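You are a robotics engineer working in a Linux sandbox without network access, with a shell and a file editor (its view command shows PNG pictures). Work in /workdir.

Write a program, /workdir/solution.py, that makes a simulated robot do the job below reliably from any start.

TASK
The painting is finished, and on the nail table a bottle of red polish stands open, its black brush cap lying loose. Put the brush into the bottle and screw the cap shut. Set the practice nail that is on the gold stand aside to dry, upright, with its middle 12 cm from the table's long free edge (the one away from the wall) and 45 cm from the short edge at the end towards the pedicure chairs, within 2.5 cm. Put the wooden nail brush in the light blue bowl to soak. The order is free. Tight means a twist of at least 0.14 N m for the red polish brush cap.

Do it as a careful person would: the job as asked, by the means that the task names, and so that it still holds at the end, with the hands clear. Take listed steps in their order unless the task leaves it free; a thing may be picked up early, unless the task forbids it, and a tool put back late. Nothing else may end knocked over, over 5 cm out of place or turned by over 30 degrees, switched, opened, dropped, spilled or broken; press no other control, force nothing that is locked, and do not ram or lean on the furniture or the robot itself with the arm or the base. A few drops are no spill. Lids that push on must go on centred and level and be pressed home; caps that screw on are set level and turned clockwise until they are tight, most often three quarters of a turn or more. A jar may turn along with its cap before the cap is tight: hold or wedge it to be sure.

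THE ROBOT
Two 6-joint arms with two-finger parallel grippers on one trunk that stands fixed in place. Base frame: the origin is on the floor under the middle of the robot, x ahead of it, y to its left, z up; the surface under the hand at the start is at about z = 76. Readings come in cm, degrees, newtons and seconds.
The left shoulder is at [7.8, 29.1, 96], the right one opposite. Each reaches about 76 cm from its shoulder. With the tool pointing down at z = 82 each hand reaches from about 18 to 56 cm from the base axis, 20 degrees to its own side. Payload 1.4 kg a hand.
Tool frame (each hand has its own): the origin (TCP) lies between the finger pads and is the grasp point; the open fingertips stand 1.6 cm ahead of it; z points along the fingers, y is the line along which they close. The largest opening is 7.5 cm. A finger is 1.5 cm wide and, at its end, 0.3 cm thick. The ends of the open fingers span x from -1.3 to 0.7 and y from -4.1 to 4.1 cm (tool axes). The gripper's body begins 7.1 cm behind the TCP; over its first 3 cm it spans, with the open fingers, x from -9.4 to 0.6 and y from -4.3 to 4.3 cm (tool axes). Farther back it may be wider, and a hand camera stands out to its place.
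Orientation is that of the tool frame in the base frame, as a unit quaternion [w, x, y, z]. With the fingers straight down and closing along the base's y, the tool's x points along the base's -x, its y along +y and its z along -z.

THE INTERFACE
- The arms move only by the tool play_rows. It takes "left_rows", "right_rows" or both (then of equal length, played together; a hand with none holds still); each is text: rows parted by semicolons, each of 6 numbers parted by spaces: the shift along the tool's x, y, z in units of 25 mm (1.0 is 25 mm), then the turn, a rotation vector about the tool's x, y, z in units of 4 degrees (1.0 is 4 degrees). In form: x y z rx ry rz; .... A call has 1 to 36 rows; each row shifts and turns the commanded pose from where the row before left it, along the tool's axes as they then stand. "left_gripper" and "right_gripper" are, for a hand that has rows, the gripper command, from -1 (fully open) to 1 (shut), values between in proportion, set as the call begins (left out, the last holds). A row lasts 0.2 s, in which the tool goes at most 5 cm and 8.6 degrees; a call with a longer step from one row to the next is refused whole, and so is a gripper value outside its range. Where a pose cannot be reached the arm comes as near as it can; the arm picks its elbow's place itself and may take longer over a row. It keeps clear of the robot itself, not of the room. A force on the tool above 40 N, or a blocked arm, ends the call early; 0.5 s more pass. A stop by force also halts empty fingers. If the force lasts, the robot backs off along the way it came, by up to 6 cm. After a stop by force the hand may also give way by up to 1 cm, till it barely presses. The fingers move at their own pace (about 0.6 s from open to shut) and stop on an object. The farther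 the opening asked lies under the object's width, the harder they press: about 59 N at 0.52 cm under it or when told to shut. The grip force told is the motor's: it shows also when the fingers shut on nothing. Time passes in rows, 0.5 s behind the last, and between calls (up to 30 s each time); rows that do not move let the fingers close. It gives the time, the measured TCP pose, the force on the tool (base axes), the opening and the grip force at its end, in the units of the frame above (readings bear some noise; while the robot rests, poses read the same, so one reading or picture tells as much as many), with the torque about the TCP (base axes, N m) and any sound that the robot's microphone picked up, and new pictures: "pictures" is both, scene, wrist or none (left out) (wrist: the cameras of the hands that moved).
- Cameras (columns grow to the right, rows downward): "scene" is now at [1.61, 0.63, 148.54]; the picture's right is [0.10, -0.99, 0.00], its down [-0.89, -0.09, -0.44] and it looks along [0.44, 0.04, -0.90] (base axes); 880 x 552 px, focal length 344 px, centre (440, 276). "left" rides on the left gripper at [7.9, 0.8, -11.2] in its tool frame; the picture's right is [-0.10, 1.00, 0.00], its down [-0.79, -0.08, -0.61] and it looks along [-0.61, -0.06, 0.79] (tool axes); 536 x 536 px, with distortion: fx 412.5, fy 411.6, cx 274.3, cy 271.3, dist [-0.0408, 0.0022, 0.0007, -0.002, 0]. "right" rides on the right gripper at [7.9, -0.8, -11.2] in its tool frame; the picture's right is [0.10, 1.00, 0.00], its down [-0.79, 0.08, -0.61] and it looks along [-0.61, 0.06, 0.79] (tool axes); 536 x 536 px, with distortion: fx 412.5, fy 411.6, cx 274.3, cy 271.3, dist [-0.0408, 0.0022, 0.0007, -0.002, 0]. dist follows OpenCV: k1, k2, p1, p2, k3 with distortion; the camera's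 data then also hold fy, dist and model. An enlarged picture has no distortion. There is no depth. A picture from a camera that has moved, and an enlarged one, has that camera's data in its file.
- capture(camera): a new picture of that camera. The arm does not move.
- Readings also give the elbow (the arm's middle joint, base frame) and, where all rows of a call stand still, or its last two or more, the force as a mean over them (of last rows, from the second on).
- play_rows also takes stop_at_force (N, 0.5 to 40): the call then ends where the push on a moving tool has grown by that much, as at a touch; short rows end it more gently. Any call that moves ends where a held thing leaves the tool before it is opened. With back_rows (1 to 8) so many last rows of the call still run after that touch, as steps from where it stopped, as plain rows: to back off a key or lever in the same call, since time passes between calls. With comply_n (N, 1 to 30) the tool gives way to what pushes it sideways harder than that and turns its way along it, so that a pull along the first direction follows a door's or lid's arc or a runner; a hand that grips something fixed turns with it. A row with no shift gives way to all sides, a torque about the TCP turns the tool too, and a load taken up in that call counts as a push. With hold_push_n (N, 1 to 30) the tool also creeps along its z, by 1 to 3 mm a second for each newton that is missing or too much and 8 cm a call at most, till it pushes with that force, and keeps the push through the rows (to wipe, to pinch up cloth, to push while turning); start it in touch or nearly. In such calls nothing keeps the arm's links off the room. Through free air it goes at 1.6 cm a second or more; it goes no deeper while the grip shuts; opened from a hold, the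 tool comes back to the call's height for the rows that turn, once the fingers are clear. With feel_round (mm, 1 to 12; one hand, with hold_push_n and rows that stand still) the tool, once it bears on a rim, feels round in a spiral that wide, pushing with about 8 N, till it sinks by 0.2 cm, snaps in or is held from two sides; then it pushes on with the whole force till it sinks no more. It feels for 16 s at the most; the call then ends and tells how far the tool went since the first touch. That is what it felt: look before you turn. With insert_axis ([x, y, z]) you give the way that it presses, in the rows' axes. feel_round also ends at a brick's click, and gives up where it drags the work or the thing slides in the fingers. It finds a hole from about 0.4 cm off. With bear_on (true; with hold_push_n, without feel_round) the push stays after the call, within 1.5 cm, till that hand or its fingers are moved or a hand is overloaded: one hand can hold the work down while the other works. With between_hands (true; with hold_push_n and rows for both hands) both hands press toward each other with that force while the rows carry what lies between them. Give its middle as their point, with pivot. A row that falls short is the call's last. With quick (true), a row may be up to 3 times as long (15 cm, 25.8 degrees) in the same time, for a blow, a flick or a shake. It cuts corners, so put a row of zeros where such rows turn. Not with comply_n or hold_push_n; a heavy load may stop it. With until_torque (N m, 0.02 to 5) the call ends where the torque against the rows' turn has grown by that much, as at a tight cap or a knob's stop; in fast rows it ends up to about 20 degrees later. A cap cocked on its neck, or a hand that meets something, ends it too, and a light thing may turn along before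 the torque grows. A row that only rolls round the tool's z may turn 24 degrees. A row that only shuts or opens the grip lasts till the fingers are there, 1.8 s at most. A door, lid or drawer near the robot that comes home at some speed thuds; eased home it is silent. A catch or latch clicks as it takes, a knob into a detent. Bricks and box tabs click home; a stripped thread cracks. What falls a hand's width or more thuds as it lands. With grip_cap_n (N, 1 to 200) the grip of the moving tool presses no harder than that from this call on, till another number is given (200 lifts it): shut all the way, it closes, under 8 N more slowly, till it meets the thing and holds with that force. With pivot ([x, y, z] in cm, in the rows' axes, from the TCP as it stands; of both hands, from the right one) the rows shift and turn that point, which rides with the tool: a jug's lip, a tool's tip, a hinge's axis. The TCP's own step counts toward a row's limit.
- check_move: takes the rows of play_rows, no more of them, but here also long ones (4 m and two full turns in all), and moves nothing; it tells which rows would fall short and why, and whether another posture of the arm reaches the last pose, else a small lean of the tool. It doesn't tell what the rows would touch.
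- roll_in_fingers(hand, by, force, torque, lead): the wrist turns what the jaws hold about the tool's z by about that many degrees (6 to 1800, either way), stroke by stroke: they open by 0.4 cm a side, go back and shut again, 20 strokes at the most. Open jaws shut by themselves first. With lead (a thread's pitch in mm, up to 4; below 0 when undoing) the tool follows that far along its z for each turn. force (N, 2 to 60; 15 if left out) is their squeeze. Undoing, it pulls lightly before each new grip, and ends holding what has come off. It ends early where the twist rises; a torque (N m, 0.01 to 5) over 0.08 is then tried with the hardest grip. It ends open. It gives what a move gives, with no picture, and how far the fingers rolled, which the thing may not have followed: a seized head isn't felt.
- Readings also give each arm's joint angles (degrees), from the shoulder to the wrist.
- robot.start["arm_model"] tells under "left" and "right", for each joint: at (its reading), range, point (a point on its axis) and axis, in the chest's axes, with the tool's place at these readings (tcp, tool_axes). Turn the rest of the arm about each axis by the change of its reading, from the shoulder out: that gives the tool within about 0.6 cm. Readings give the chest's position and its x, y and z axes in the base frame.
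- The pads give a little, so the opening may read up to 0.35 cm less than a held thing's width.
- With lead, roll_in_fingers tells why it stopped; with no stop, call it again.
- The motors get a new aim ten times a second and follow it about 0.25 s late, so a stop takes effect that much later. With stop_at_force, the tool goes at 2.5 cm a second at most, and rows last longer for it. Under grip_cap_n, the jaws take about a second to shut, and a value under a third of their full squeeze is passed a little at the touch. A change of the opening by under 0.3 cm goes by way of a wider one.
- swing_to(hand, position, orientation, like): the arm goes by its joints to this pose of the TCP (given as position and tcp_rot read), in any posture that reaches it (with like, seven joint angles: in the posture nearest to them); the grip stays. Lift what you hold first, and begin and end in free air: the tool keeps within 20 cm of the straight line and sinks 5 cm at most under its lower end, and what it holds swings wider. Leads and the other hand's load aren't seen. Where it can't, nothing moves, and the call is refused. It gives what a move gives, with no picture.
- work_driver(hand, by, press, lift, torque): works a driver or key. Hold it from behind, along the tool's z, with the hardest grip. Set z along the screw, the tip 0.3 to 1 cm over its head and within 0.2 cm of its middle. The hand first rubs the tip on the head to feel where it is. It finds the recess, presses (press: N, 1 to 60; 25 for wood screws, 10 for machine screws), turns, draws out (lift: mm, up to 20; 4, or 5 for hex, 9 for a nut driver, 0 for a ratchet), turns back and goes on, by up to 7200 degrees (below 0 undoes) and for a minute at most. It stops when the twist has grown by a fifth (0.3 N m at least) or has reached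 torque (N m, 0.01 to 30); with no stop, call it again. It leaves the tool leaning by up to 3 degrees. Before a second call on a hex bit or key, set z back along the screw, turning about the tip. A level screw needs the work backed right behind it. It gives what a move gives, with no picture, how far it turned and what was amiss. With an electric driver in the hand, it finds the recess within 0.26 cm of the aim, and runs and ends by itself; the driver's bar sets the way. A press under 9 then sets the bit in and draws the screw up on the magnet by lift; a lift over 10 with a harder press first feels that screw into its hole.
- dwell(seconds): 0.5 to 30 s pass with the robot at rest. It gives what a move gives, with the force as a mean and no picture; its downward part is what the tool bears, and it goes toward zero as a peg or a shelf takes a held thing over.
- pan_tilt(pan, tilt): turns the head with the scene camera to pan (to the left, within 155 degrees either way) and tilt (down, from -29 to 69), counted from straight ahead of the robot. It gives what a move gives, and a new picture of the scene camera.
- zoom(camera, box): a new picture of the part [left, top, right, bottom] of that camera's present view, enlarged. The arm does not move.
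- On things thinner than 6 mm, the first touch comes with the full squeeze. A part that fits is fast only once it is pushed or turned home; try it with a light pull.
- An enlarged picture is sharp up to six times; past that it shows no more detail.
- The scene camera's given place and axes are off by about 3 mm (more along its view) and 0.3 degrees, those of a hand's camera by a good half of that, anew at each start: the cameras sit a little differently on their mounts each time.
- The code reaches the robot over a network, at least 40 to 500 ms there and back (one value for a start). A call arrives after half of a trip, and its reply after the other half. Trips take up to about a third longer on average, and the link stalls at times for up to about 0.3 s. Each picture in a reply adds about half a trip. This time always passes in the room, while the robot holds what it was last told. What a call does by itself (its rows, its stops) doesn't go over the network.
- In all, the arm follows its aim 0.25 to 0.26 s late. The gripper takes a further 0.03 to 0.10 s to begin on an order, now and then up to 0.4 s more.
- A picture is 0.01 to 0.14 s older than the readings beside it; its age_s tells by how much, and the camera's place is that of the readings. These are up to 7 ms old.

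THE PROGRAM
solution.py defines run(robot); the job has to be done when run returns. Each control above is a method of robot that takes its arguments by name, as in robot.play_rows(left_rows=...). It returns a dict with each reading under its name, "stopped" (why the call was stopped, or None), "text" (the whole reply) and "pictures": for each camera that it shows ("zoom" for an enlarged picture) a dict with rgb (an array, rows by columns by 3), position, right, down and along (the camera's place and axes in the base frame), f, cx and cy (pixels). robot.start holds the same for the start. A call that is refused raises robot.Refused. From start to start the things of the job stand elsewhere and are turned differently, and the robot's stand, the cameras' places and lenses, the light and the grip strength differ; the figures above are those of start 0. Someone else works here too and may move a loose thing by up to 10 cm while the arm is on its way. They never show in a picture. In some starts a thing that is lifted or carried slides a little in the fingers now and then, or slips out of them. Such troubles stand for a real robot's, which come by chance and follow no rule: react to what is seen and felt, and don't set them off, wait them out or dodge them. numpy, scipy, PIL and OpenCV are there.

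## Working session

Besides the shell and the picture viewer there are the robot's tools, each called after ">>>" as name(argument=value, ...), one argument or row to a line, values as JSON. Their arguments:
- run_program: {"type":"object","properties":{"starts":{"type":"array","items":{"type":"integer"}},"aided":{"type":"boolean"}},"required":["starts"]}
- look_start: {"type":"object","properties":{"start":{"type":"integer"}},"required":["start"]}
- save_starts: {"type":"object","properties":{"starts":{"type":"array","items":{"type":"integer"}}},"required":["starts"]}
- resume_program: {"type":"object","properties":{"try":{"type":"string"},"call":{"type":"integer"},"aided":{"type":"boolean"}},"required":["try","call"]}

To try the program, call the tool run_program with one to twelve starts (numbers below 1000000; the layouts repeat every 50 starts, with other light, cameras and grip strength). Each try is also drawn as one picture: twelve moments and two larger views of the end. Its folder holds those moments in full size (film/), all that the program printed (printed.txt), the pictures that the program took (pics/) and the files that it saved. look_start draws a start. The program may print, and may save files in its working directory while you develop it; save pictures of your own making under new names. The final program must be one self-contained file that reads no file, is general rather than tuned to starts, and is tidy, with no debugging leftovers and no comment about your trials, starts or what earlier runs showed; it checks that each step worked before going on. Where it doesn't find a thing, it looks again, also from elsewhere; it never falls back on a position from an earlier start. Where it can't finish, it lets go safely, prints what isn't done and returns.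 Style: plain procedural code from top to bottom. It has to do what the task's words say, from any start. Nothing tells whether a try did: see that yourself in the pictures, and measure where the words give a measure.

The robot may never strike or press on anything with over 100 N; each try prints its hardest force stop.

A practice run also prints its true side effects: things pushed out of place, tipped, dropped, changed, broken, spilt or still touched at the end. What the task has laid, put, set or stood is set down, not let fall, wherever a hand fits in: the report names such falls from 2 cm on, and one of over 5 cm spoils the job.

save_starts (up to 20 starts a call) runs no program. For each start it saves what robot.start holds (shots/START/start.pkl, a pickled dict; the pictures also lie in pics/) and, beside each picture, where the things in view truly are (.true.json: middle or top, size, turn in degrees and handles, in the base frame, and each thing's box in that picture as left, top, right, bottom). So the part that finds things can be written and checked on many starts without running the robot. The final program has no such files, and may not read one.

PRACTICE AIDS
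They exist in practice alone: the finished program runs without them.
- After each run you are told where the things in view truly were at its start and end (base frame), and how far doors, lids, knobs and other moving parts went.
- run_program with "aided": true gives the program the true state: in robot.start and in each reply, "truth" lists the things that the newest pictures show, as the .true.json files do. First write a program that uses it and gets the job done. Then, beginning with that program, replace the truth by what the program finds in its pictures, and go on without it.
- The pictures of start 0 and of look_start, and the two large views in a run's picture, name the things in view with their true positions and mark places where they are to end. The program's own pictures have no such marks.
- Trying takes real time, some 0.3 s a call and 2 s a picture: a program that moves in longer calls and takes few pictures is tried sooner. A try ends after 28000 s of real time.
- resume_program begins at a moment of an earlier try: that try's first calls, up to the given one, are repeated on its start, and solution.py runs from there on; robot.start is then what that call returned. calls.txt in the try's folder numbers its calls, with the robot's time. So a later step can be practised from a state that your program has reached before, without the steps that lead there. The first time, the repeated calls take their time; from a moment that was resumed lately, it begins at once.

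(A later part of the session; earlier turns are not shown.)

```bash
cd /workdir; cat src/g_work.py
```

```text
# ---------------------------------------------------------------- taking and setting down

LOW = 2.0  # a load is carried at this height where nothing is in its way


def pick_up(world, hand, name, source, grasp):
    hold, pose = HOLDS[name], source @ grasp
    travel(world, hand, pose, HIGH)
    set_fingers(world, hand, hold["opening"])
    watch(world, hand)
    move(world, hand, raised(pose, 4.5))
    shift = find_again(world, watch(world, hand), name)
    if np.linalg.norm(shift) > 0.5:
        pose, world["things"][name] = shifted(pose, shift), world["things"][name] + shift
        move(world, hand, raised(pose, 4.5))
    settle(world, hand, raised(pose, 1.2), 0.25)
    if np.linalg.norm(move(world, hand, raised(pose, -TOUCH), 0.5, touching=True)) > 0.9:
        raise RuntimeError("the fingers do not get down round the " + name)
    del world["things"][name]
    width = set_fingers(world, hand, 0, hold["squeeze"])
    note(" grip", name, width, origin(true_pose(world, hand)) - origin(pose))  # DEBUG
    if not hold["widths"][0] < width < hold["widths"][1]:
        set_fingers(world, hand, hold["opening"])
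        raise RuntimeError("the fingers have not got hold of the " + name)
    world[hand]["load"] = {"name": name, "pose": np.linalg.inv(grasp)}


def check_load(world, hand):
    name = world[hand]["load"]["name"]
    if opening(world, hand) < 0.6:
        raise RuntimeError("the %s has slipped out of the fingers" % name)


def tool_for(world, hand, target):
    """The pose of the tool that gives its load the target pose."""
    return target @ np.linalg.inv(world[hand]["load"]["pose"])


def release(world, hand):
    name = world[hand]["load"]["name"]
    set_fingers(world, hand, HOLDS[name]["opening"])
    world[hand].update(load=None, rest=None)
    move(world, hand, raised(true_pose(world, hand), 5), 1.0)


def set_down(world, hand, target, floor=LOW, beyond=TOUCH):
    pose = tool_for(world, hand, target)
    travel(world, hand, pose, floor)
    check_load(world, hand)
    watch(world, hand)
    settle(world, hand, raised(pose, 1.5), 0.3)
    miss = move(world, hand, raised(pose, -beyond), 0.4, touching=True)
    note(" down", miss)  # DEBUG
    release(world, hand)


def carry(world, name, targets, into=None):
    """Take a thing a stage on its way; gives hand and target if it is now held for the last one."""
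    hand, source, grasp, target, final = plan_carry(world, name, targets, into)
    pick_up(world, hand, name, source, grasp)
    if final:
        return hand, target
    set_down(world, hand, target)
    return None, None


def ease_off(world, hand):
    """Stop pressing on the cap, and open the fingers round it."""
    arm = world[hand]
    drive(world, hand, np.linspace(arm["aim"], arm["rest"], 8), touching=True)
    set_fingers(world, hand, HOLDS["cap"]["opening"])
    arm.update(load=None, rest=None)


def let_go(world):
    """After a setback, set down whatever a hand still holds, on a place that is seen to be free."""
    for hand in SIDE:
        if world[hand]["rest"] is not None:  # the cap is on the bottle, which would come along with it
            ease_off(world, hand)
        load = world[hand]["load"]
        if load and opening(world, hand) < 0.6:
            world[hand]["load"] = None
        elif load:
            travel(world, hand, true_pose(world, hand), 8)
            before, world["things"] = world["things"], {}
            view = look_over(world)
            world["things"].pop(load["name"], None)
            clutter = world["clutter"]
            draw_map(world, [view])
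            here = origin(true_pose(world, hand))
            spots, detours = free_spots(world, free_space(world), here, here)
            world["things"], world["clutter"] = {**before, **world["things"]}, clutter
            stops = np.array([spun(resting_pose(load["name"], *spot[:2]), TURNS) for spot in spots])
            costs = pose_costs(world, hand, tool_for(world, hand, stops), 6, free_space(world)) + 0.03 * detours[:, None]
            if np.isinf(costs.min()):
                raise RuntimeError("no free place for the %s is within reach" % load["name"])
            set_down(world, hand, stops.reshape(-1, 4, 4)[costs.argmin()], 8)


# ---------------------------------------------------------------- the polish

PRESS = 35.0  # newtons on the cap, so that the table holds the bottle against the twist
TIGHT = 0.14  # N m
THREAD = 360  # degrees from seated to shut
MOST_LAG = 17.0  # a joint held farther off its aim counts as blocked


def measure_cap(world, hand):
    """Find how the cap lies in the fingers; gives by how much its tip was off."""
    tool, held = true_pose(world, hand), world[hand]["load"]["pose"]
    read, error = read_pose(world, hand), pose_error(world, hand, read_joints(world, hand))
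    wide = displaced(world["robot"].capture(camera=hand)["pictures"][hand], read, error)
    picture = tinted(world, hand, displaced(enlarge(world, hand, wide, origin(tool @ held), 1.8), read, error))

    def pose_of(numbers):
        return tool @ nudged(np.eye(4), numbers) @ held

    numbers, shares = fit_outline([picture], PARTS["cap"], pose_of, np.zeros(6), [0.5, 0.3, 0.5, 2, 8, 2],
                                  (1.0, 0.6, 0.3, 0.2, 0.12, 0.08, 0.06))
    note(" in hand", numbers, shares[0], "tilt", np.degrees(np.arccos(pose_of(numbers)[2, 2])), truth_of(world, hand, "cap"))  # DEBUG
    keep("cap%d" % world["reply"]["time_s"], (picture, tool, held, truth_of(world, hand, "cap")))  # DEBUG
    world[hand]["load"]["pose"] = nudged(np.eye(4), numbers) @ held


def seat_cap(world, hand, pose):
    """With the brush in the bottle, dab the cap's rim on the neck here and there until it slides over it."""
    offsets = grid_points([-0.5, -0.5], (41, 41), 40).reshape(-1, 3) * [1, 1, 0]
    chance = np.exp(-(offsets ** 2).sum(1) / (2 * 0.2 ** 2))
    rim, bias = NECK_TOP - CAP_SEAT, np.zeros(3)

    def go(offset, height):
        move(world, hand, shifted(pose, offset - bias + height * UP), 0.2, touching=True)
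        return origin(true_pose(world, hand)) - origin(pose)

    for _ in range(30):
        offset = offsets[ndimage.uniform_filter(chance.reshape(41, 41), 7).argmax()]
        go(offset, rim + 0.7)
        above = go(offset, rim + 0.2)
        error = above - offset - (rim + 0.2) * UP
        bias[2] += np.clip(error[2], -0.15, 0.15)
        height = go(offset, rim - 0.35)[2]
        if height < rim - 0.1:
            height = go(offset, rim - 0.7)[2]
        note("  dab", offset[:2], above, height, truth_of(world, hand, "cap", "bottle"))  # DEBUG
        if height < rim - 0.25:
            return
        rim, bias = height, bias + 0.5 * error * [1, 1, 0]
        chance *= 1 - 0.9 * np.exp(-(distance(offsets, above) / 0.11) ** 4)


def put_cap_on(world, hand, seat):
    """Lower the brush through the neck until the cap sits on it."""
    travel(world, hand, true_pose(world, hand), 3)
    check_load(world, hand)
    measure_cap(world, hand)
    entry = NECK_TOP - CAP_SEAT + STEM_LENGTH
    pose = tool_for(world, hand, seat)
    travel(world, hand, raised(pose, entry + 1.5), NECK_TOP + 1.5)
    check_load(world, hand)
    watch(world, hand)
    settle(world, hand, raised(pose, entry + 0.6))
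    measure_cap(world, hand)
    pose = tool_for(world, hand, seat)
    move(world, hand, raised(pose, entry + 0.5))
    p = watch(world, hand)
    keep("hover%d" % world["reply"]["time_s"], (p, true_pose(world, hand), world[hand]["load"]["pose"], seat, truth_of(world, hand, "cap", "bottle")))  # DEBUG
    settle(world, hand, raised(pose, entry + 0.3), 0.1)
    note(" hover", p["spots"], truth_of(world, hand, "cap", "bottle"))  # DEBUG
    miss = move(world, hand, raised(pose, entry - 0.8), 0.25, touching=True)
    note("  lower", miss, truth_of(world, hand, "cap", "bottle"))  # DEBUG
    if miss[2] > 0.45:
        move(world, hand, raised(pose, entry + 1.5), 0.4)
        raise RuntimeError("the brush does not go into the neck")
    move(world, hand, raised(pose, 1.6), 0.25, touching=True)  # DEBUG
    p = hand_look(world, hand); read, error = read_pose(world, hand), pose_error(world, hand, read_joints(world, hand))  # DEBUG
    keep("low%d" % world["reply"]["time_s"], ({**tinted(world, hand, displaced(enlarge(world, hand, p, origin(seat), 1.6), read, error)), "spots": p["spots"]}, true_pose(world, hand), world[hand]["load"]["pose"], seat, truth_of(world, hand, "cap", "bottle")))  # DEBUG
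    world[hand]["rest"] = joints_for(world, hand, raised(pose, 0.3))[0]
    seat_cap(world, hand, pose)
    release(world, hand)


def pressing(hand, joints, force):
    """The aims at which joints that stand at these angles push the tool down with this force."""
    pose, points, hinges = forward(hand, joints)
    levers = np.cross(hinges, origin(pose)[..., None, :] - points)[..., 2] / 100
    return joints - np.asarray(force)[..., None] * levers / JOINT_SPRING


def cap_grip(place, yaws, lean):
    axes = tool_axes(yaws, lean)
    return pose_at([*place[:2], TABLE_Z + 6.2] - 0.8 * axes[..., 2], axes)


def plan_strokes(world):
    """The hand, lean, first yaw and sweep with which the cap is best turned, or None."""
    place, space = world["things"]["capped bottle"], free_space(world, "capped bottle")
    plans = []
    for hand in SIDE:
        yaws = bearing(place - shoulder(hand)) + np.arange(90, -91, -15)
        for lean in (0, 10, 20, 25, 30):
            poses = cap_grip(place, yaws, lean)
            joints = joints_for(world, hand, poses)[0]
            aims = pressing(hand, joints, PRESS)
            costs = pose_costs(world, hand, poses, 4.5, space)
            costs[((aims < JOINT_LOW + 3) | (aims > JOINT_HIGH - 3) | (abs(aims - joints) > MOST_LAG)).any(1)] = np.inf
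            nearest = placed(hand_points(hand, 2), forward(hand, aims)[0])[..., 0].min(1)
            costs[nearest < PLATE[:, 0].max() + 4] = np.inf  # the robot will not aim into its own body
            plans += [(costs[i:i + steps + 1].max() + (lean / 20) ** 2 + 20 / steps, hand, lean, yaws[i], 15 * steps)
                      for steps in (4, 6, 8) for i in range(len(yaws) - steps)]
    note("strokes", *min(plans))  # DEBUG
    return min(plans)[1:] if np.isfinite(min(plans)[0]) else None


def stroke(world, hand, lean, yaw, sweep):
    """Grip the cap, press the bottle onto the table and turn; gives the twist after every 30 degrees."""
    arm = world[hand]
    path = joints_for(world, hand, cap_grip(world["things"]["capped bottle"], yaw - np.arange(0, sweep + 1, 5), lean))[0]
    arm["rest"] = path[0]
    if not 1.4 < set_fingers(world, hand, 0) < 2.5:
        raise RuntimeError("the fingers have not got hold of the cap")
    start = true_pose(world, hand)  # DEBUG
    drive(world, hand, pressing(hand, path[0], np.linspace(3, PRESS, 8)), touching=True)
    loaded = path + read_joints(world, hand) - path[0]  # the gears' play is taken up
    state(world, hand, "press", start)  # DEBUG
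    twists = []
    for step in range(6, len(path), 6):
        drive(world, hand, pressing(hand, loaded[step - 5:step + 1], PRESS), touching=True)
        arm["rest"] = path[step]
        torques = JOINT_SPRING * (arm["aim"] - pressing(hand, read_joints(world, hand), PRESS))
        twists.append(torques @ (path[step] - path[step - 1]) / 5)
        state(world, hand, "  tw %.2f %s %s" % (twists[-1], _f(torques), _f((path[step] - path[step - 1]) / 5)), start)  # DEBUG
    return np.array(twists)


def screw_cap(world, hand, lean, yaw, sweep):
    """Turn the cap for more than its thread's length, and check that the twist has risen to tight."""
    things = world["things"]
    pose = cap_grip(things["capped bottle"], yaw, lean)
    travel(world, hand, pose, HIGH)
    set_fingers(world, hand, 4.5)
    find_again(world, watch(world, hand), "capped bottle")
    settle(world, hand, raised(pose, 3.5), 0.4)
    twists, first_place = [], things["capped bottle"].copy()
    for turned in range(sweep, 2 * THREAD + 1, sweep):
        move(world, hand, pose)
        things["capped bottle"] += find_again(world, tinted(world, hand, hand_look(world, hand)), "capped bottle")
        pose = cap_grip(things["capped bottle"], yaw, lean)
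        settle(world, hand, pose, 0.1)
        twists.append(stroke(world, hand, lean, yaw, sweep))
        back = np.clip(first_place - things["capped bottle"], -0.35, 0.35)  # keeps the bottle from wandering
        world[hand]["rest"] = joints_for(world, hand, cap_grip(things["capped bottle"] + back, yaw - sweep, lean))[0]
        ease_off(world, hand)
        rise = (twists[-1] - np.mean(twists[:2], 0)).mean()
        note(" stroke", turned, twists[-1], rise, world["rel"])  # DEBUG
        if turned >= THREAD + 180 and rise >= TIGHT:
            world["tight"] = True
            return
        way_back = cap_grip(things["capped bottle"], yaw + np.arange(-sweep, 1, 7.5), lean)
        drive(world, hand, joints_for(world, hand, way_back)[0])
    raise RuntimeError("the cap does not get tight")


def polish_shut(world):
    place = world["things"].get("capped bottle")
    return world["tight"] and place is not None and (world["home"] is None or distance(place, world["home"]) < 2)


def shift_bottle(world, places):
    hand, target = carry(world, "capped bottle", np.concatenate([spun(resting_pose("bottle", *place[:2]), TURNS) for place in places]))
    if hand:
        set_down(world, hand, target)


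def shut_polish(world):
    """Do the next stage: cap on, bottle nearer if it is too far off to press on, cap tight, bottle back."""
    place = world["things"].get("capped bottle")
    if place is None:
        need(world, "bottle", "cap")
        world["tight"] = False
        seats = spun(raised(resting_pose("bottle", *world["things"]["bottle"]), CAP_SEAT), TURNS)
        hand, seat = carry(world, "cap", seats, "bottle")
        if hand:
            put_cap_on(world, hand, seat)
    elif world["tight"]:
        shift_bottle(world, [world["home"]])
    elif strokes := plan_strokes(world):
        screw_cap(world, *strokes)
    else:
        if world["home"] is None:
            world["home"] = place
        near = min(map(shoulder, SIDE), key=lambda point: distance(point, place))
        handy = near + 47 * heading(bearing(place - near))
        shift_bottle(world, free_spots(world, free_space(world, "capped bottle"), handy, handy)[0][:2])


# ---------------------------------------------------------------- the nail brush and the practice nail

def need(world, *names):
    for name in names:
        if name not in world["things"]:
            raise RuntimeError("the %s is not found" % name)


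def brush_soaks(world):
    things = world["things"]
    return {"brush", "bowl"} <= things.keys() and distance(things["brush"], things["bowl"]) < 3.5


def soak_brush(world):
    need(world, "brush", "bowl")
    hand, target = carry(world, "brush", spun(raised(resting_pose("bowl", *world["things"]["bowl"]), 1.7), TURNS))
    if hand:
        set_down(world, hand, target, 7.5, 0.4)


def drying_place(world):
    return world["table"]["corner"] + world["table"]["axes"] @ [12, 45]


def nail_dries(world):
    return "stand" in world["things"] and distance(world["things"]["stand"], drying_place(world)) < 1


def dry_nail(world):
    need(world, "stand")
    hand, target = carry(world, "stand", spun(resting_pose("stand", *drying_place(world)), TURNS))
    if hand:
        set_down(world, hand, target)
```

```bash
cd /workdir; cat src/c_see.py src/d_map.py
```

```text
# ---------------------------------------------------------------- shapes and colours of the things

def rings(*profile):
    """Points of a solid of revolution about z, from (radius, height) pairs."""
    return np.vstack([radius * heading(np.arange(0.0, 360, 10)) + height * UP for radius, height in profile])


def rounded_block(length, width, *profile):
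    """Points of a block with rounded corners, from (inset, height) pairs."""
    corner = rings(*[(1.25 - inset, height) for inset, height in profile])[::3]
    return np.vstack([corner + [a * (length / 2 - 1.25), b * (width / 2 - 1.25), 0] for a in (-1, 1) for b in (-1, 1)])


NECK_TOP, CAP_SEAT, STEM_LENGTH, CAP_SLANT = 4.9, 4.35, 3.2, 5.0
POLISH = rings((1.44, 2.4))
CAP_BODY = rings((1.08, 0), (1.08, 1.15), (0.85, 3.45), (0.7, 3.6))
CAP_STEM = rings((0.12, 0), (0.12, -1.8))
CAP_BRISTLES = rings((0.15, -1.8), (0.25, -2.75), (0.2, -STEM_LENGTH))
BOTTLE_BODY = rings((1.72, 0), (1.72, 3.2))
BOWL_WALL = rings((3.5, 0), (6.4, 2.0), (7.1, 5.6), (6.2, 5.6))
# A thing's convex parts: colour, points, and the shares of the outline and of the inside that usually show it.
# Its origin is under its middle; the cap's is in its opening.
PARTS = {
    "bottle": [("red", POLISH, 0.55, 0.4), ("dark", rings((0.76, 4.85)), 0.7, 0.1)],
    "capped bottle": [("black", CAP_BODY + 4.2 * UP, 0.7, 0.4), ("red", POLISH, 0.2, 0.25)],
    "cap": [("black", CAP_BODY, 0.85, 0.4), ("red", CAP_BRISTLES, 0.7, 0.3)],
    "stand": [("gold", rings((1.88, 0), (1.9, 0.45), (1.75, 0.6)), 0.6, 0.4)],
    "brush": [("wood", rounded_block(9.5, 3.6, (0.2, 1.4), (0, 1.8), (0, 2.9), (0.45, 3.4)), 0.6, 0.4)],
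    "bowl": [("blue", rings((6.95, 5.5)), 0.7, 0.4)],
    "pink bottle": [("pink", POLISH, 0.4, 0.4)],
    "coral bottle": [("coral", POLISH, 0.4, 0.4)],
}
# Convex solids that hold each thing whole, for keeping clear of it.
SOLIDS = {
    "bottle": [BOTTLE_BODY, rings((0.8, 3.2), (0.8, NECK_TOP))],
    "cap": [CAP_BODY, CAP_STEM, CAP_BRISTLES],
    "stand": [rings((1.9, 0), (1.9, 0.6)), rings((1.2, 0.6), (1.2, 2.7))],
    "brush": [rounded_block(9.5, 3.6, (0, 0), (0, 3.4))],
    "bowl": [BOWL_WALL],
    **dict.fromkeys(["capped bottle", "pink bottle", "coral bottle"], [BOTTLE_BODY, rings((1.1, 3.2), (1.1, 7.8))]),
}


def resting_pose(name, x, y, yaw=0.0):
    """The pose of a thing at rest on the table; the cap lies with its brush towards yaw."""
    if name == "cap":
        return spun(pose_at([x, y, TABLE_Z + 1.19], turn([0, -90 - CAP_SLANT, 0])), yaw)
    return pose_at([x, y, TABLE_Z], turn(yaw * UP))


def log_colours(picture):
    """Red and blue against green, and brightness, as logarithms."""
    level = np.log(cv2.GaussianBlur(picture["rgb"].astype(np.float32), (0, 0), 0.8) + 8)
    return np.stack([level[..., 0] - level[..., 1], level[..., 2] - level[..., 1], level.max(2)], -1)


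def common_tint(colours, start=None):
    """The colour that most of the brighter ones among these share, or the like one nearest to start."""
    colours = colours[colours[:, 2] >= np.percentile(colours[:, 2], 95) - 0.5]
    if start is None:
        counts, reds, blues = np.histogram2d(colours[:, 0], colours[:, 1], 50, [[-0.4, 0.6], [-0.7, 0.3]])
        i, j = np.unravel_index(ndimage.uniform_filter(counts, 3).argmax(), counts.shape)
        start = [reds[i] + 0.01, blues[j] + 0.01]
    tint = np.r_[start[:2], np.median(colours[:, 2])]
    for _ in range(2):
        near = np.linalg.norm(colours[:, :2] - tint[:2], axis=1) < 0.04
        if near.sum() > 30:
            tint = np.median(colours[near], 0)
    return tint


def tinted(world, camera, picture):
    """The picture with its colours told against the table top's, which takes out light and colour cast."""
    colours = log_colours(picture)
    if camera not in world["tints"]:
        rows, columns = np.indices(colours.shape[:2])[:, ::6, ::6].reshape(2, -1)
        ground = on_table(picture, np.c_[columns, rows])
        near = np.hypot(*ground[:, :2].T) < 80 if world["table"] is None else table_margin(world, ground) > 0
        world["tints"][camera] = common_tint(colours[rows[near], columns[near]])
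    colours -= common_tint(colours[::4, ::4].reshape(-1, 3), world["tints"][camera])
    clipped = (picture["rgb"][..., 0] > 248) & (picture["rgb"][..., 2] < 240)
    colours[clipped, 0] = np.maximum(colours[clipped, 0], 0)
    return {**picture, "colours": colours}


def paint(picture, colour):
    """How surely each pixel has this colour: above zero inside, below zero outside."""
    if colour not in picture:
        red, blue, light = np.moveaxis(picture["colours"], 2, 0)
        tests = {
            "table": lambda: [0.045 - abs(red), 0.05 - abs(blue + 0.01), (light + 0.65) / 3],
            "towel": lambda: [red - 0.01, 0.14 - red, -0.04 - blue, (light + 0.65) / 3],
            "red": lambda: [red - 0.33, 2 * (blue - 0.04 * red), 2 * (0.46 * red - blue)],
            "pink": lambda: [red - 0.25, 2 * (blue - 0.48 * red)],
            "coral": lambda: [red - 0.36, 2 * (0.02 * red - blue), 2 * (blue + 0.4 * red)],
            "gold": lambda: [-0.24 - blue, -2 * red - blue, 4 * (red - 0.06)],
            "wood": lambda: [2 * (red - 0.09), -0.6 * red - blue, blue + 1.9 * red, 0.36 - red],
            "blue": lambda: [2 * (-0.08 - red), red + 0.32, blue - 0.02, 0.3 - blue, (light + 0.7) / 3],
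            "dark": lambda: [0.55 - np.exp(light), 0.5 - red],
            "black": lambda: [0.5 - np.exp(light), 0.3 - abs(red), blue + 0.2],
        }
        picture[colour] = np.min(tests[colour](), 0).astype(np.float32)
    return picture[colour]


def sample(image, pixels):
    return cv2.remap(image, pixels.astype(np.float32), None, cv2.INTER_LINEAR, borderMode=cv2.BORDER_REPLICATE)


def outline_edges(picture, colour, points, reach):
    """Probe round a convex part's outline for the edge of its colour, within reach cm.

    Gives the probes as blends of the points, their outward directions in cm per pixel,
    the pixels of the edge, and at which probes it was found."""
    pixels = project(picture, points)
    hull = cv2.convexHull(pixels.astype(np.float32), returnPoints=False)[:, 0]
    sides = pixels[np.roll(hull, -1)] - pixels[hull]
    run = np.r_[0, np.cumsum(np.linalg.norm(sides, axis=1))]
    index, share = np.divmod(np.interp((np.arange(64) + 0.5) / 64 * run[-1], run, np.arange(len(run))), 1)
    index = index.astype(int) % len(hull)
    blends = np.zeros((64, len(points)))
    blends[np.arange(64), hull[index]] = 1 - share
    blends[np.arange(64), np.roll(hull, -1)[index]] += share
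    outward = unit(sides[index][:, ::-1] * [1, -1] + 1e-9)
    scale = picture["f"] / max((points.mean(0) - picture["position"]) @ picture["along"], 1.0)
    steps = np.linspace(-1, 1, 41) * max(reach * scale, 2.5)
    probes = blends @ pixels
    values = sample(paint(picture, colour), probes[:, None] + steps[:, None] * outward[:, None])
    crossing = (values[:, :-1] > 0) & (values[:, 1:] <= 0)
    at = steps[:-1] + (steps[1] - steps[0]) * values[:, :-1] / np.maximum(values[:, :-1] - values[:, 1:], 1e-6)
    at = np.where(crossing, at, 1e4)
    nearest = at[np.arange(64), abs(at).argmin(1)]
    return blends, outward / scale, probes + nearest[:, None] * outward, crossing.any(1) & in_frame(picture, probes)


def fit_outline(pictures, parts, pose_of, start, leeway, reaches=(1.0, 0.6, 0.3, 0.2, 0.15)):
    """Adjust the numbers of a pose until the parts' outlines lie on the pictures' colour edges.

    Gives the numbers, and for each picture and part the share of its outline that was found."""
    start = np.array(start, float)
    numbers = start.copy()
    for reach in reaches:
        probes = [(picture, points, outline_edges(picture, colour, placed(points, pose_of(numbers)), reach))
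                  for picture in pictures for colour, points, *_ in parts]

        def misses(trial):
            pose = pose_of(trial)
            return [((project(picture, blends[found] @ placed(points, pose)) - edge[found]) * outward[found]).sum(1)
                    for picture, points, (blends, outward, edge, found) in probes]

        miss = np.concatenate(misses(numbers))
        slopes = np.stack([(np.concatenate(misses(numbers + 0.02 * step)) - miss) / 0.02
                           for step in np.eye(len(numbers))], 1)
        prior = np.diag((0.15 / np.array(leeway, float)) ** 2)
        change = np.zeros(len(numbers))
        for _ in range(5):
            weighted = slopes.T / (1 + ((miss + slopes @ change) / (0.25 * reach)) ** 2)
            change = np.linalg.solve(weighted @ slopes + prior, prior @ (start - numbers) - weighted @ miss)
        numbers = numbers + change
    shares = [(abs(miss) < 0.8 * reaches[-1]).sum() / 64 for miss in misses(numbers)]
    return numbers, np.reshape(shares, (len(pictures), len(parts)))


def silhouette(picture, solids, grow=0.0):
    mask = np.zeros(picture["rgb"].shape[:2], np.uint8)
    for points in solids:
        depths = (points - picture["position"]) @ picture["along"]
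        if depths.min() > 1:
            hull = cv2.convexHull(np.round(project(picture, points)).astype(np.int32))
            cv2.fillConvexPoly(mask, hull, 1)
            cv2.polylines(mask, [hull], True, 1, 1 + int(2 * grow * picture["f"] / depths.mean()))
    return mask > 0


def fit_resting(picture, name, place):
    """Fit a thing that rests near a place (x, y, yaw); gives the place and how well it fits, about 1 at best."""
    parts = PARTS[name]
    size = 2.0 if name == "bowl" else 1.3 if name == "brush" else 1.0
    place, shares = fit_outline([picture], parts, lambda numbers: resting_pose(name, *numbers), place, [3, 3, 40],
                                size * np.array([1.5, 1.0, 0.6, 0.3, 0.2, 0.15]))
    fits = []
    for share, (colour, points, usual_share, usual_fill) in zip(shares[0], parts):
        inside = silhouette(picture, [placed(points, resting_pose(name, *place))])
        fill = (paint(picture, colour)[inside] > 0).sum() / max(inside.sum(), 1)
        fits.append(share / usual_share * min(1.0, fill / usual_fill))
        note("    part", name, colour, place, share, fill, level=3)  # DEBUG
    return place, min(fits)


def blobs(picture, colour, height, least, most):
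    """Patches of a colour whose areas lie between these bounds, each as points at this height."""
    count, labels, stats, _ = cv2.connectedComponentsWithStats((paint(picture, colour) > 0).astype(np.uint8))
    found = []
    for label in 1 + np.flatnonzero(stats[1:, 4] > 12):
        left, top, width, rows, area = stats[label]
        pixels = np.argwhere(labels[top:top + rows, left:left + width] == label)[::1 + area // 400, ::-1]
        points = on_table(picture, pixels + [left, top], height)
        if least < area * ((points.mean(0) - picture["position"]) @ picture["along"] / picture["f"]) ** 2 < most:
            found.append(points)
    return found


def first_guesses(picture, name):
    if name == "cap":
        stems = [stem.mean(0) for stem in blobs(picture, "red", 1.3, 0.25, 14)]
        bodies = [body.mean(0) for body in blobs(picture, "black", 1.1, 3, 22)]
        return [[*(body + 1.75 * unit(stem - body))[:2], bearing(stem - body)]
                for body in bodies for stem in stems if 2 < np.linalg.norm(stem - body) < 7]
    height, least, most = {"stand": (0.4, 1.5, 16), "brush": (2.6, 10, 55), "bowl": (5.5, 25, 260),
                           "capped bottle": (6.1, 3, 14)}.get(name, (1.8, 2.5, 16))
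    guesses = []
    for points in blobs(picture, PARTS[name][0][0], height, least, most):
        along = np.linalg.eigh(np.cov(points[:, :2].T))[1][:, 1]
        guesses.append([*points.mean(0)[:2], bearing(along) if name == "brush" else 0.0])
    return guesses


def find_thing(world, pictures, name):
    """The place (x, y, yaw) where a thing fits best in these pictures and how well, or None and 0."""
    fits = [fit_resting(picture, name, guess) for picture in pictures for guess in first_guesses(picture, name)
            if table_margin(world, np.array(guess)) > -1 and np.hypot(*guess[:2]) < 90]
    return max(fits, key=lambda fit: fit[1], default=(None, 0.0))


# ---------------------------------------------------------------- the table

def table_margin(world, points):
    """How far inside the table's edges points lie."""
    table = world["table"]
    local = (points[..., :2] - table["corner"]) @ table["axes"]
    return np.minimum(local, table["size"] - local).min(-1)


def fit_table(pictures):
    """The table top as a corner, two axes and a size.

    The corner joins the free long edge and the short edge towards the pedicure chairs, which is the
    left one for someone who faces the wall. The axes run from it to the wall and along the free edge."""
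    corner, shape, scale = np.array([-50.0, -160.0]), (600, 960), 3
    top = np.zeros(shape, bool)
    for picture in pictures:
        pixels = project(picture, grid_points(corner, shape, scale))
        top |= in_frame(picture, pixels) & (sample(paint(picture, "table"), pixels) > 0)
    labels, count = ndimage.label(ndimage.binary_opening(top, iterations=2))
    if not count:
        return None
    top = labels == 1 + np.bincount(labels.ravel())[1:].argmax()
    points = corner + np.argwhere(top & ~ndimage.binary_erosion(top)) / scale
    box = cv2.boxPoints(cv2.minAreaRect(points.astype(np.float32)))
    inward = unit(min(box[1] - box[0], box[2] - box[1], key=np.linalg.norm))
    inward = inward * np.sign(inward @ box.mean(0))
    for band in (4.0, 1.5, 1.0):
        depth = points @ inward
        edge = points[depth < np.percentile(depth, 1) + band]
        across = np.linalg.eigh(np.cov(edge.T))[1][:, 0]
        inward = across * np.sign(across @ inward)
    axes = np.array([inward, [inward[1], -inward[0]]]).T
    local = points @ axes
    eye = pictures[0]["position"]
    front = np.median(edge @ inward)
    front += (front - eye[:2] @ inward) * TOP_THICKNESS / (eye[2] - TABLE_Z)  # the edge's face shows below it
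    start = np.array([front, np.sort(local[:, 1])[15]])
    return {"corner": axes @ start, "axes": axes, "size": local.max(0) - start}


# ---------------------------------------------------------------- what is in the way

CELL, MAP_CORNER, MAP_SHAPE, MAP_LEVELS = 0.5, np.array([-40.0, -115.0]), (270, 460), 36
PLATE, PLATE_HEIGHT = np.array([[-8, -41], [-8, 41], [16, 41], [16, -41]]), 13.5  # the arms stand on it
# A finger's cross-sections in the tool frame: z, its least x, and its thickness.
FINGER = np.array([(-7.1, -9.6, 2.8), (-5.7, -9.6, 2.6), (-4, -5.2, 2.3), (-2, -3.5, 1.5), (0, -2, 0.75), (1.6, -0.7, 0.3)])


def cell_of(points):
    return np.clip(np.round((points[..., :2] - MAP_CORNER) / CELL), 0, np.array(MAP_SHAPE) - 1).astype(np.int32)


def solids_of(name, place):
    return [placed(points, resting_pose(name, *place)) for points in SOLIDS[name]]


def clutter_heights(world, views):
    """How high anything but the known things may stand on each cell, judged by what it hides of the table."""
    ground = grid_points(MAP_CORNER, MAP_SHAPE, 1 / CELL)
    masks = []
    for view in views:
        hidden = (paint(view, "table") < 0) & (paint(view, "towel") < 0)
        for name, place in world["things"].items():
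            hidden &= ~silhouette(view, solids_of(name, place), 0.7)
        masks.append(ndimage.binary_opening(ndimage.binary_closing(hidden), iterations=2).astype(np.float32))
    heights, blocked = np.zeros(MAP_SHAPE), table_margin(world, ground) > 1.5
    for level in range(28):
        for view, mask in zip(views, masks):
            blocked &= sample(mask, project(view, ground + level * CELL * UP)) > 0.5
        heights += CELL * blocked
    labels, count = ndimage.label(heights > 0)
    index = np.arange(count + 1)
    areas = ndimage.sum(heights > 0, labels, index) * CELL ** 2
    eye = views[0]["position"]
    steepness = (eye[2] - TABLE_Z) / np.maximum(np.linalg.norm(ground[..., :2] - eye[:2], axis=2), 1)
    tallest = np.clip(ndimage.maximum(heights, labels, index)[labels] - 2.5 * steepness, 2.8, 11)
    return np.clip(heights + 1, 2.8, tallest) * (areas[labels] > 3)


def footprint(points):
    mask = np.zeros(MAP_SHAPE, np.uint8)
    return cv2.fillConvexPoly(mask, cv2.convexHull(np.ascontiguousarray(cell_of(points)[:, ::-1])), 1) > 0


def free_space(world, *leave_out):
    """For each level and cell, how far it is to the nearest thing but those named."""
    heights = np.maximum(world["clutter"], PLATE_HEIGHT * footprint(PLATE))
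    for name in world["things"].keys() - leave_out:
        place = world["things"][name]
        for points in solids_of(name, place):
            hollow = footprint(rings((5.6, 0)) + place) & (name == "bowl")
            heights = np.maximum(heights, (points[:, 2].max() - TABLE_Z) * (footprint(points) & ~hollow))
    aside = CELL * np.array([cv2.distanceTransform((heights <= level * CELL).astype(np.uint8), cv2.DIST_L2, 5)
                             for level in range(MAP_LEVELS)]).clip(0, 40)
    space = aside.copy()
    for above in range(1, 8):
        space[above:] = np.minimum(space[above:], np.hypot(aside[:-above], above * CELL))
    return space - CELL / 2


def clearance(space, points):
    """The least distance of each set of points from the things on the table."""
    cells = cell_of(points)
    levels = np.clip(np.round((points[..., 2] - TABLE_Z) / CELL), 0, MAP_LEVELS - 1).astype(int)
    return space[levels, cells[..., 0], cells[..., 1]].min(-1)


def box_points(x, y, z, step=1.5):
    spans = [np.linspace(a, b, int(np.ceil(abs(b - a) / step)) + 1) for a, b in (x, y, z)]
    points = np.stack(np.meshgrid(*spans), -1).reshape(-1, 3)
    return points[((points == points.min(0)) | (points == points.max(0))).any(1)]


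def hand_points(hand, width):
    """Points on the fingers, the gripper's body, its camera and the wrist, in the tool frame."""
    camera = 0.85 * SIDE[hand]
    parts = [box_points((-9.6, 0.6), (-4.5, 4.5), (-10.1, -7.1), 2.3),
             box_points((7.3, 10.1), (camera - 1.4, camera + 1.4), (-13.7, -10.9)),
             box_points((1, 6), (camera, camera), (-12.4, -12.4)),
             rings((3.3, -13), (5, -16), (5, -20))[::3] - [CRANK, 0, 0]]
    for z in (-8.8, -7.1, -5.7, -4, -2.6, -1.3, 0, 0.8, 1.6):
        least, thick = np.interp(z, FINGER[:, 0], FINGER[:, 1]), np.interp(z, FINGER[:, 0], FINGER[:, 2])
        parts += [box_points((least, 0.7), (side * width / 2, side * (width / 2 + thick)), (z, z)) for side in (1, -1)]
    return np.vstack(parts)
```

```bash
cd /workdir; cat src/e_plan.py src/f_survey.py src/z_run.py src/dbg.py
```

```text
# ---------------------------------------------------------------- choosing grasps and ways

TURNS = np.arange(0.0, 360, 15)
# How each thing is taken: the point that the fingers aim at, their opening, the bounds of its width,
# the squeeze in newtons, and in how many of the turns it is the same to them.
HOLDS = {
    "cap": dict(point=[0, 0, 1.1], opening=4.5, widths=(1.6, 2.5), squeeze=50, alike=1),
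    "stand": dict(point=[0, 0, 1.0], opening=5.6, widths=(3.1, 4.1), squeeze=20, alike=len(TURNS)),
    "capped bottle": dict(point=[0, 0, 1.9], opening=5.6, widths=(2.9, 3.8), squeeze=25, alike=len(TURNS)),
    "brush": dict(point=[0, 0, 2.3], opening=6.2, widths=(2.8, 5.2), squeeze=25, alike=2),
}
TOUCH = 0.2  # how far the tool is sent beyond what it is to touch
CAP_LEAN = -33  # with this lean the cap can be brought upright without the camera meeting the table


def grasps_of(name):
    """Poses of the tool in a thing's own frame, and the yaw, lean and roll of each."""
    yaws = {"cap": [0, 180], "brush": [0, -15, 15, -30, 30]}.get(name, [0])
    rolls = [0, -12, 12, -24, 24] if name == "brush" else [0]
    leans = [CAP_LEAN] * (name == "cap") + [-15, 0, 15, 28, 40, 48]
    angles = np.array([(yaw, lean, roll) for yaw in yaws for lean in leans for roll in rolls], float)
    axes, hold, rest = tool_axes(*angles.T), HOLDS[name], resting_pose(name, 0, 0)
    point = placed(np.array([hold["point"]]), rest)[0]
    depth = -(axes[:, 2] @ hand_points("left", hold["opening"]).T).min(1)
    back = np.maximum(TABLE_Z + depth - point[2], 0) / axes[:, 2, 2]
    return np.linalg.inv(rest) @ pose_at(point + back[:, None] * axes[..., 2], axes), angles


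def pose_costs(world, hand, poses, width, space):
    """How awkward each pose of the tool is, by what it leaves the joints and how near other things come."""
    flat = poses.reshape(-1, 4, 4)
    costs = np.full(len(flat), np.inf)
    hopeful = np.flatnonzero(inverse(hand, flat)[1] > -8)
    points = hand_points(hand, width)
    for first in range(0, len(hopeful), 1000):
        some = hopeful[first:first + 1000]
        spare = joints_for(world, hand, flat[some])[1]
        clear = clearance(space, placed(points, flat[some]))
        costs[some] = np.where((spare > 3) & (clear > 0.4), 25 / spare.clip(3, 30) + 3 / clear.clip(0.4, 4), np.inf)
    return costs.reshape(poses.shape[:-2])


def free_spots(world, space, start, end):
    """Bare places on the table with room round them, those with the least detour first."""
    ground = grid_points(MAP_CORNER, MAP_SHAPE, 1 / CELL)
    room = np.minimum(space[0], CELL * ndimage.distance_transform_edt(world["bare"]) + 1)
    spots = ground[::10, ::10][((room > 7.5) & (table_margin(world, ground) > 9))[::10, ::10]]
    detours = distance(spots, start) + distance(spots, end)
    order = np.argsort(detours)[:20]
    if not len(order):
        raise RuntimeError("no free place is seen on the table")
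    return spots[order], detours[order]


def plan_carry(world, name, targets, into=None):
    """The hand, its pose at the grasp, where the thing is to go, and whether that is one of the targets.

    Otherwise it is a stop from which the other hand or another grasp gets it there more easily."""
    grasps, angles = grasps_of(name)
    hold, (x, y, yaw) = HOLDS[name], world["things"][name]
    space = free_space(world, name)

    def costs(poses, chosen, room=space):
        """By hand, pose of the thing and grasp."""
        table = np.full((2, *poses.shape[:-2], len(grasps)), np.inf)
        for row, hand, some in zip(table, SIDE, np.broadcast_to(chosen, (2, len(grasps)))):
            row[..., some] = pose_costs(world, hand, poses[..., None, :, :] @ grasps[some], hold["opening"], room)
        return table

    dislike = (wrap(2 * angles[:, 0]) / 30) ** 2 + (angles[:, 1] / 50) ** 2 + (angles[:, 2] / 10) ** 2
    turns = TURNS.reshape(hold["alike"], -1).T
    sources = spun(resting_pose(name, x, y, yaw), turns[0])
    take = costs(sources, True) + dislike
    taken = np.isfinite(take.min(1)) & (take.min(1).argsort(1).argsort(1) < 12)
    last = (angles == [180, CAP_LEAN, 0]).all(1) if name == "cap" else taken | (dislike < 1)
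    put = costs(targets, last, free_space(world, name, into))
    direct = take.min(1) + put.min(1)
    if direct.min() > 9:
        spots, detours = free_spots(world, space, origin(sources[0]), origin(targets[0]))
        stops = np.array([spun(resting_pose(name, *spot[:2]), alike) for spot in spots for alike in turns])
        rest = costs(stops, taken | last)
        onward = (rest.min(2) + dislike + put.min(1)[:, None]).min((0, 2)).clip(0, 50)
        total = take.min(1)[:, None] + rest.min(2) + (onward + 0.03 * detours.repeat(len(turns)))[:, None]
        note("plan", name, direct.min(), total.min(), take.min((1, 2)), put.min((1, 2)))  # DEBUG
        if total.min() < direct.min():
            side, stop, grasp = np.unravel_index(total.argmin(), total.shape)
            source, target = sources[take[side, :, grasp].argmin()], stops[stop, rest[side, stop, :, grasp].argmin()]
            note(" relay", list(SIDE)[side], angles[grasp], origin(target), onward[stop])  # DEBUG
            return list(SIDE)[side], source, grasps[grasp], target, False
    if np.isinf(direct.min()):
        raise RuntimeError("neither hand can get at the " + name)
    side, grasp = np.unravel_index(direct.argmin(), direct.shape)
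    source, target = sources[take[side, :, grasp].argmin()], targets[put[side, :, grasp].argmin()]
    note(" direct", name, list(SIDE)[side], angles[grasp], direct.min())  # DEBUG
    return list(SIDE)[side], source, grasps[grasp], target, True


def lifted_way(way, points, space, floor):
    """The way raised until the points clear everything and keep above floor, and its highest underside."""
    cloud = placed(points, way)
    under = cloud[..., 2].min(1)
    heights = np.maximum(under, TABLE_Z + floor) + np.arange(0, 18, CELL)[:, None]
    clear = np.array([clearance(space, cloud + (height - under)[:, None, None] * UP) for height in heights])
    growth = 0.25 * np.arange(len(way))
    margin = np.minimum(np.minimum(clear[0, 0] + growth, clear[0, -1] + growth[::-1]) - 0.3, 2.0)
    height = ndimage.maximum_filter1d(np.where(clear >= margin, heights, heights[-1]).min(0), 3)
    height = np.minimum(np.maximum.accumulate(height), np.maximum.accumulate(height[::-1])[::-1])
    return raised(way, height - under), height.max()


def travel(world, hand, goal, floor):
    """Rise, and cross to above the goal, with the hand and its load at least floor over the table.

    A load is taken round what stands between rather than high over it."""
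    start, load = true_pose(world, hand), world[hand]["load"]
    first, last = read_joints(world, hand), joints_for(world, hand, goal)[0]
    count = int(max(abs(last - first).max() / 7, distance(origin(start), origin(goal)) / (2 if load else 3.5))) + 2
    joints = np.linspace(first, last, count)
    way = nudged(forward(hand, joints)[0], pose_error(world, hand, joints))
    way[:, 2, 3] = np.linspace(start[2, 3], goal[2, 3], count)
    points = hand_points(hand, opening(world, hand))
    if load:
        corners = np.vstack(SOLIDS[load["name"]])
        points = np.vstack([points, placed(box_points(*zip(corners.min(0), corners.max(0))), load["pose"])])
    inward = np.sin(np.linspace(0, np.pi, count))[:, None] * heading(bearing(shoulder(hand) - origin(way)))
    space = free_space(world)
    ways = [(*lifted_way(shifted(way, bow * inward), points, space, floor), bow) for bow in ((0, 4, 8, 12) if load else (0,))]
    way = min(ways, key=lambda found: found[1] + 0.15 * found[2])[0]
    note("  travel", hand, floor, np.array([w[1] - TABLE_Z for w in ways]), level=1 if load and count > 2 else 2)  # DEBUG
    drive(world, hand, joints_for(world, hand, np.concatenate([line(start, way[0], 1.5 if load else 2.5), way]))[0])
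    if world[hand]["stopped"]:
        restate_aim(world, hand)


# ---------------------------------------------------------------- looking round

HIGH = 12.0  # an empty hand crosses the table at this height
FOUND = 0.5  # the least fit at which a thing counts as seen


def arm_solids(world):
    """Boxes round the upper arms and forearms."""
    cube = box_points(*[(-4.5, 4.5)] * 3, 9)
    points = [forward(hand, read_joints(world, hand))[1] for hand in SIDE]
    return [np.vstack([arm[link] + cube, arm[link + 1] + cube]) for arm in points for link in (1, 2)]


def hold_out(world, hand, azimuth, reach, height, lean=5, yaw=0):
    """Bring the hand to a place in free air, told from its shoulder."""
    pose = pose_at(shoulder(hand) * [1, 1, 0] + reach * heading(azimuth) + (TABLE_Z + height) * UP,
                   tool_axes(azimuth + yaw, lean))
    if np.linalg.norm(origin(pose) - origin(true_pose(world, hand))) > 4:
        travel(world, hand, pose, HIGH + 2)


def park(world):
    """Turn both arms out to the sides, along the table's edge."""
    facing = 0 if world["table"] is None else bearing(world["table"]["axes"][:, 0])
    for hand, side in SIDE.items():
        hold_out(world, hand, np.clip(facing + 90 * side, -135, 135), 29, 26, 20)


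def turn_head(world, pan):
    reply = world["robot"].pan_tilt(pan=float(pan), tilt=55)
    return tinted(world, "scene", reply["pictures"]["scene"])


def scene_look(world):
    return tinted(world, "scene", world["robot"].capture(camera="scene")["pictures"]["scene"])


def work_area(world):
    """Points of the table within about an arm's length."""
    ground = grid_points(MAP_CORNER, MAP_SHAPE, 1 / CELL)[::4, ::4]
    near = np.minimum(*[distance(ground, shoulder(hand)) for hand in SIDE]) < 76
    return ground[near & (np.hypot(ground[..., 0], ground[..., 1]) < 82) & (table_margin(world, ground) > 0)]


def find_table(world):
    """Measure the table, and leave the head turned to where the work is."""
    facing = 0.0
    for _ in range(2):
        park(world)
        world["table"] = fit_table([turn_head(world, facing + pan) for pan in (0, -45, 45)])
        if world["table"] is None:
            raise RuntimeError("the table is not seen")
        facing = bearing(world["table"]["axes"][:, 0])
        if abs(facing) < 15:
            break
    turn_head(world, bearing(work_area(world).mean(0)))


def scene_tiles(world, view):
    """Enlarged pictures that together cover the work area."""
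    size = np.array(view["rgb"].shape[1::-1])
    tile = size * min(view["f"] / 1100, 1)
    area = work_area(world)
    pixels = project(view, area[abs((area - area.mean(0))[:, :2] @ world["table"]["axes"][:, 1]) < 50])
    low, high = pixels.min(0).clip(0, size - tile), (pixels.max(0) - tile).clip(0, size - tile)
    lefts, tops = [np.linspace(a, b, int(np.ceil(abs(b - a) / (0.85 * c))) + 1) for a, b, c in zip(low, high, tile)]
    for left in lefts:
        for top in tops:
            box = [int(left), int(top), int(left + tile[0]), int(top + tile[1])]
            yield tinted(world, "scene", world["robot"].zoom(camera="scene", box=box)["pictures"]["zoom"])


def note_things(world, pictures, view=None):
    """Add what these pictures show of the things not yet found; the scene view serves for a closer look."""
    things = world["things"]
    for name in [name for name in PARTS if name not in things]:
        place, fit = find_thing(world, pictures, name)
        if fit > FOUND / 2 and view is not None and name in ("bottle", "capped bottle", "cap"):
            close = enlarge(world, "scene", view, [*place[:2], TABLE_Z + 3], 6)
            place, fit = fit_resting(tinted(world, "scene", close), name, place)
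        if fit > FOUND:
            things[name] = place
        world.setdefault("fits", {})[name] = fit  # DEBUG
    for name, rival in (("capped bottle", "coral bottle"), ("capped bottle", "pink bottle"),
                        ("bottle", "capped bottle"), ("cap", "capped bottle")):
        if name in things and rival in things and distance(things[name], things[rival]) < 2:
            del things[name]


def look_over(world):
    """Search the work area with the scene camera for things, and for spots to steer the hands by."""
    view = scene_look(world)
    tiles = list(scene_tiles(world, view))
    for spot in np.vstack([find_spots(tile, 130) for tile in tiles]):
        if not (distance(world["spots"], spot) < 0.4).any():
            world["spots"] = np.vstack([world["spots"], spot])
    note_things(world, tiles, view)
    return view


def look_from_hand(world, hand):
    """Pictures of the work area from several poses of a hand, which also teach the arm's faults."""
    side = SIDE[hand]
    middle = bearing(work_area(world).mean(0) - shoulder(hand))
    pictures = []
    for swing, reach, lean, yaw in ((15, 28, 5, 0), (0, 34, -10, -70), (-10, 44, 30, 0), (15, 38, 0, 60)):
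        hold_out(world, hand, middle + side * swing, reach, 17, lean, side * yaw)
        pictures.append(tinted(world, hand, hand_look(world, hand)))
    park(world)
    return pictures


def all_found(world):
    things = world["things"].keys()
    return {"stand", "brush", "bowl"} <= things and ("capped bottle" in things or {"bottle", "cap"} <= things)


def draw_map(world, views):
    world["clutter"] = clutter_heights(world, views)
    ground = grid_points(MAP_CORNER, MAP_SHAPE, 1 / CELL)
    bare = np.any([sample(paint(view, "table"), project(view, ground)) > 0 for view in views], 0)
    world["bare"] = ndimage.binary_closing(ndimage.binary_opening(bare), iterations=6)


def survey(world):
    """Find the things anew: with the arms to the sides, then ahead, then with the hands' cameras."""
    park(world)
    world["things"] = {}
    views = [look_over(world)]
    if not all_found(world):
        for hand in SIDE:
            hold_out(world, hand, 0, 44, 30, 30)
        views.append(look_over(world))
        park(world)
    for hand in SIDE:
        if not all_found(world):
            note_things(world, look_from_hand(world, hand))
    draw_map(world, views)
    note("survey", *[x for n, p in world["things"].items() for x in ("|", n, p[:2].round(1), world["fits"][n]) if n not in world.get("was", {}) or distance(p, world["was"][n]) > 0.4], "missing", [n for n in world.get("was", {}) if n not in world["things"]]); world["was"] = dict(world["things"])  # DEBUG


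def check_places(world, picture):
    """Object if the picture shows bare table where a thing should stand."""
    bare = (paint(picture, "table") > 0) & ~silhouette(picture, arm_solids(world))
    for name, place in world["things"].items():
        points = placed(PARTS[name][0][1], resting_pose(name, *place))
        depth = (points.mean(0) - picture["position"]) @ picture["along"]
        patch = cv2.distanceTransform((bare & silhouette(picture, [points])).astype(np.uint8), cv2.DIST_L2, 3).max()
        note("   bare", name, patch * depth / picture["f"], level=1 if patch * depth / picture["f"] > 0.35 else 3)  # DEBUG
        if patch * depth / picture["f"] > 0.65:
            raise RuntimeError("the %s is no longer where it was" % name)


def watch(world, hand):
    """Check the scene, and give the picture of the hand's camera."""
    check_places(world, scene_look(world))
    return tinted(world, hand, hand_look(world, hand))


def find_again(world, picture, name):
    """How far a hand's picture shows a thing from where it is thought to be."""
    place, fit = fit_resting(picture, name, world["things"][name])
    shift = (place - world["things"][name]) * [1, 1, 0]
    note("  again", name, place - world["things"][name], fit, picture["spots"])  # DEBUG
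    if fit < FOUND / 2 or np.linalg.norm(shift) > 1.5:
        raise RuntimeError("the %s is not where it was seen" % name)
    return shift


# ---------------------------------------------------------------- the whole job

MOST_TRIES = 12  # stages and retries that one job may take
JOBS = {
    "screwing the red polish shut": (polish_shut, shut_polish),
    "putting the nail brush in the bowl": (brush_soaks, soak_brush),
    "setting the practice nail aside": (nail_dries, dry_nail),
}


def new_world(robot):
    world = {"robot": robot, "reply": robot.start, "spots": np.zeros((0, 5)), "tints": {}, "table": None,
             "things": {}, "clutter": np.zeros(MAP_SHAPE), "tight": False, "home": None}
    for hand in SIDE:
        joints = read_joints(world, hand)
        count = error_basis(hand, joints).shape[1]
        world[hand] = {"aim": joints, "drag": np.zeros(6), "sag": np.zeros(6), "stick": JOINT_STICK,
                       "faults": np.zeros(count), "doubt": np.eye(count), "load": None, "rest": None, "stopped": False}
    return world


def run(robot):
    world = new_world(robot)
    tries = dict.fromkeys(JOBS, 0)
    undone = list(JOBS)
    for _ in range(3 * MOST_TRIES):
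        try:
            let_go(world)
            if world["table"] is None:
                find_table(world)
            survey(world)
            for hand in SIDE:
                if not world[hand]["faults"].any():
                    look_from_hand(world, hand)
            save_world(world)  # DEBUG
            undone = [job for job, (done, _) in JOBS.items() if not done(world)]
            job = next((job for job in undone if tries[job] < MOST_TRIES), None)
            if job is None:
                break
            tries[job] += 1
            JOBS[job][1](world)
        except (RuntimeError, robot.Refused) as setback:
            print("Setback: %s." % setback)
            note("SETBACK", world["reply"]["time_s"], setback)  # DEBUG
    print("Not done: %s." % "; ".join(undone) if undone else "All three jobs are done.")
import pickle, time
LEVEL = 1
def _f(a):
    if isinstance(a, np.ndarray): return np.array2string(a, precision=2, suppress_small=True, max_line_width=300, separator=' ').replace('  ', ' ').replace('  ', ' ').replace('[ ', '[').replace(' ]', ']')
    if isinstance(a, (float, np.floating)): return '%.2f' % a
    return str(a)
def note(*a, level=1):
    with open('log.txt' if level <= LEVEL else 'more.txt', 'a') as f: f.write(' '.join(_f(x) for x in a) + '\n')
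    if level <= LEVEL: note(*a, level=9)
def _slim(o):
    if isinstance(o, dict): return {k: _slim(v) for k, v in o.items() if k != 'robot' and not (isinstance(v, np.ndarray) and v.dtype == np.float32 and v.ndim == 2)}
    if isinstance(o, tuple): return tuple(_slim(v) for v in o)
    if isinstance(o, np.ndarray) and o.dtype == np.float32: return o.astype(np.float16)
    return o
def keep(name, obj):
    pickle.dump(_slim(obj), open(name + '.pkl', 'wb'))
def trace(world, hand, touching, path):
    with open('trace.txt', 'a') as f: f.write(' '.join('%.3f' % v for v in [SIDE[hand], touching, bool(world[hand].get('load')), abs(path[-1] - path[0]).max(), *read_joints(world, hand), *world[hand]['aim'], *world[hand]['drag']]) + '\n')
def save_world(world):
    keep('world%03d' % world['reply']['time_s'], world)
NM={'bottle':'red polish','cap':'red polish brush cap','stand':'practice nail on the gold stand','brush':'nail brush','bowl':'soak bowl'}
def truth_of(world, hand, *names):
    if 'truth' not in world['robot'].start: return None
    t = {x['name']: x for x in world['robot'].capture(camera=hand).get('truth', [])}
    return [(*t[NM[n]]['centre'], t[NM[n]]['yaw'], t[NM[n]]['tilt']) if NM[n] in t else None for n in names]
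def state(world, h, tag, start):
    r = world['reply']; p = true_pose(world, h); o = truth_of(world, h, 'bottle', 'cap')
    rel = wrap(o[1][3] - o[0][3]) if o and None not in o else None
    tilt = np.degrees((p[:3, :3] @ start[:3, :3].T)[:2, 2])
    note(' ', tag, origin(p) - origin(start), tilt.round(1), np.array(r[h + '_contact_force']), r[h + '_ft_torque'][2], 'w', r[h + '_grip_width'], o and o[0], o and o[1] and o[1][2], 'rel', rel, level=2); world['rel'] = (rel, o and o[0], o and o[1] and o[1][2])
```

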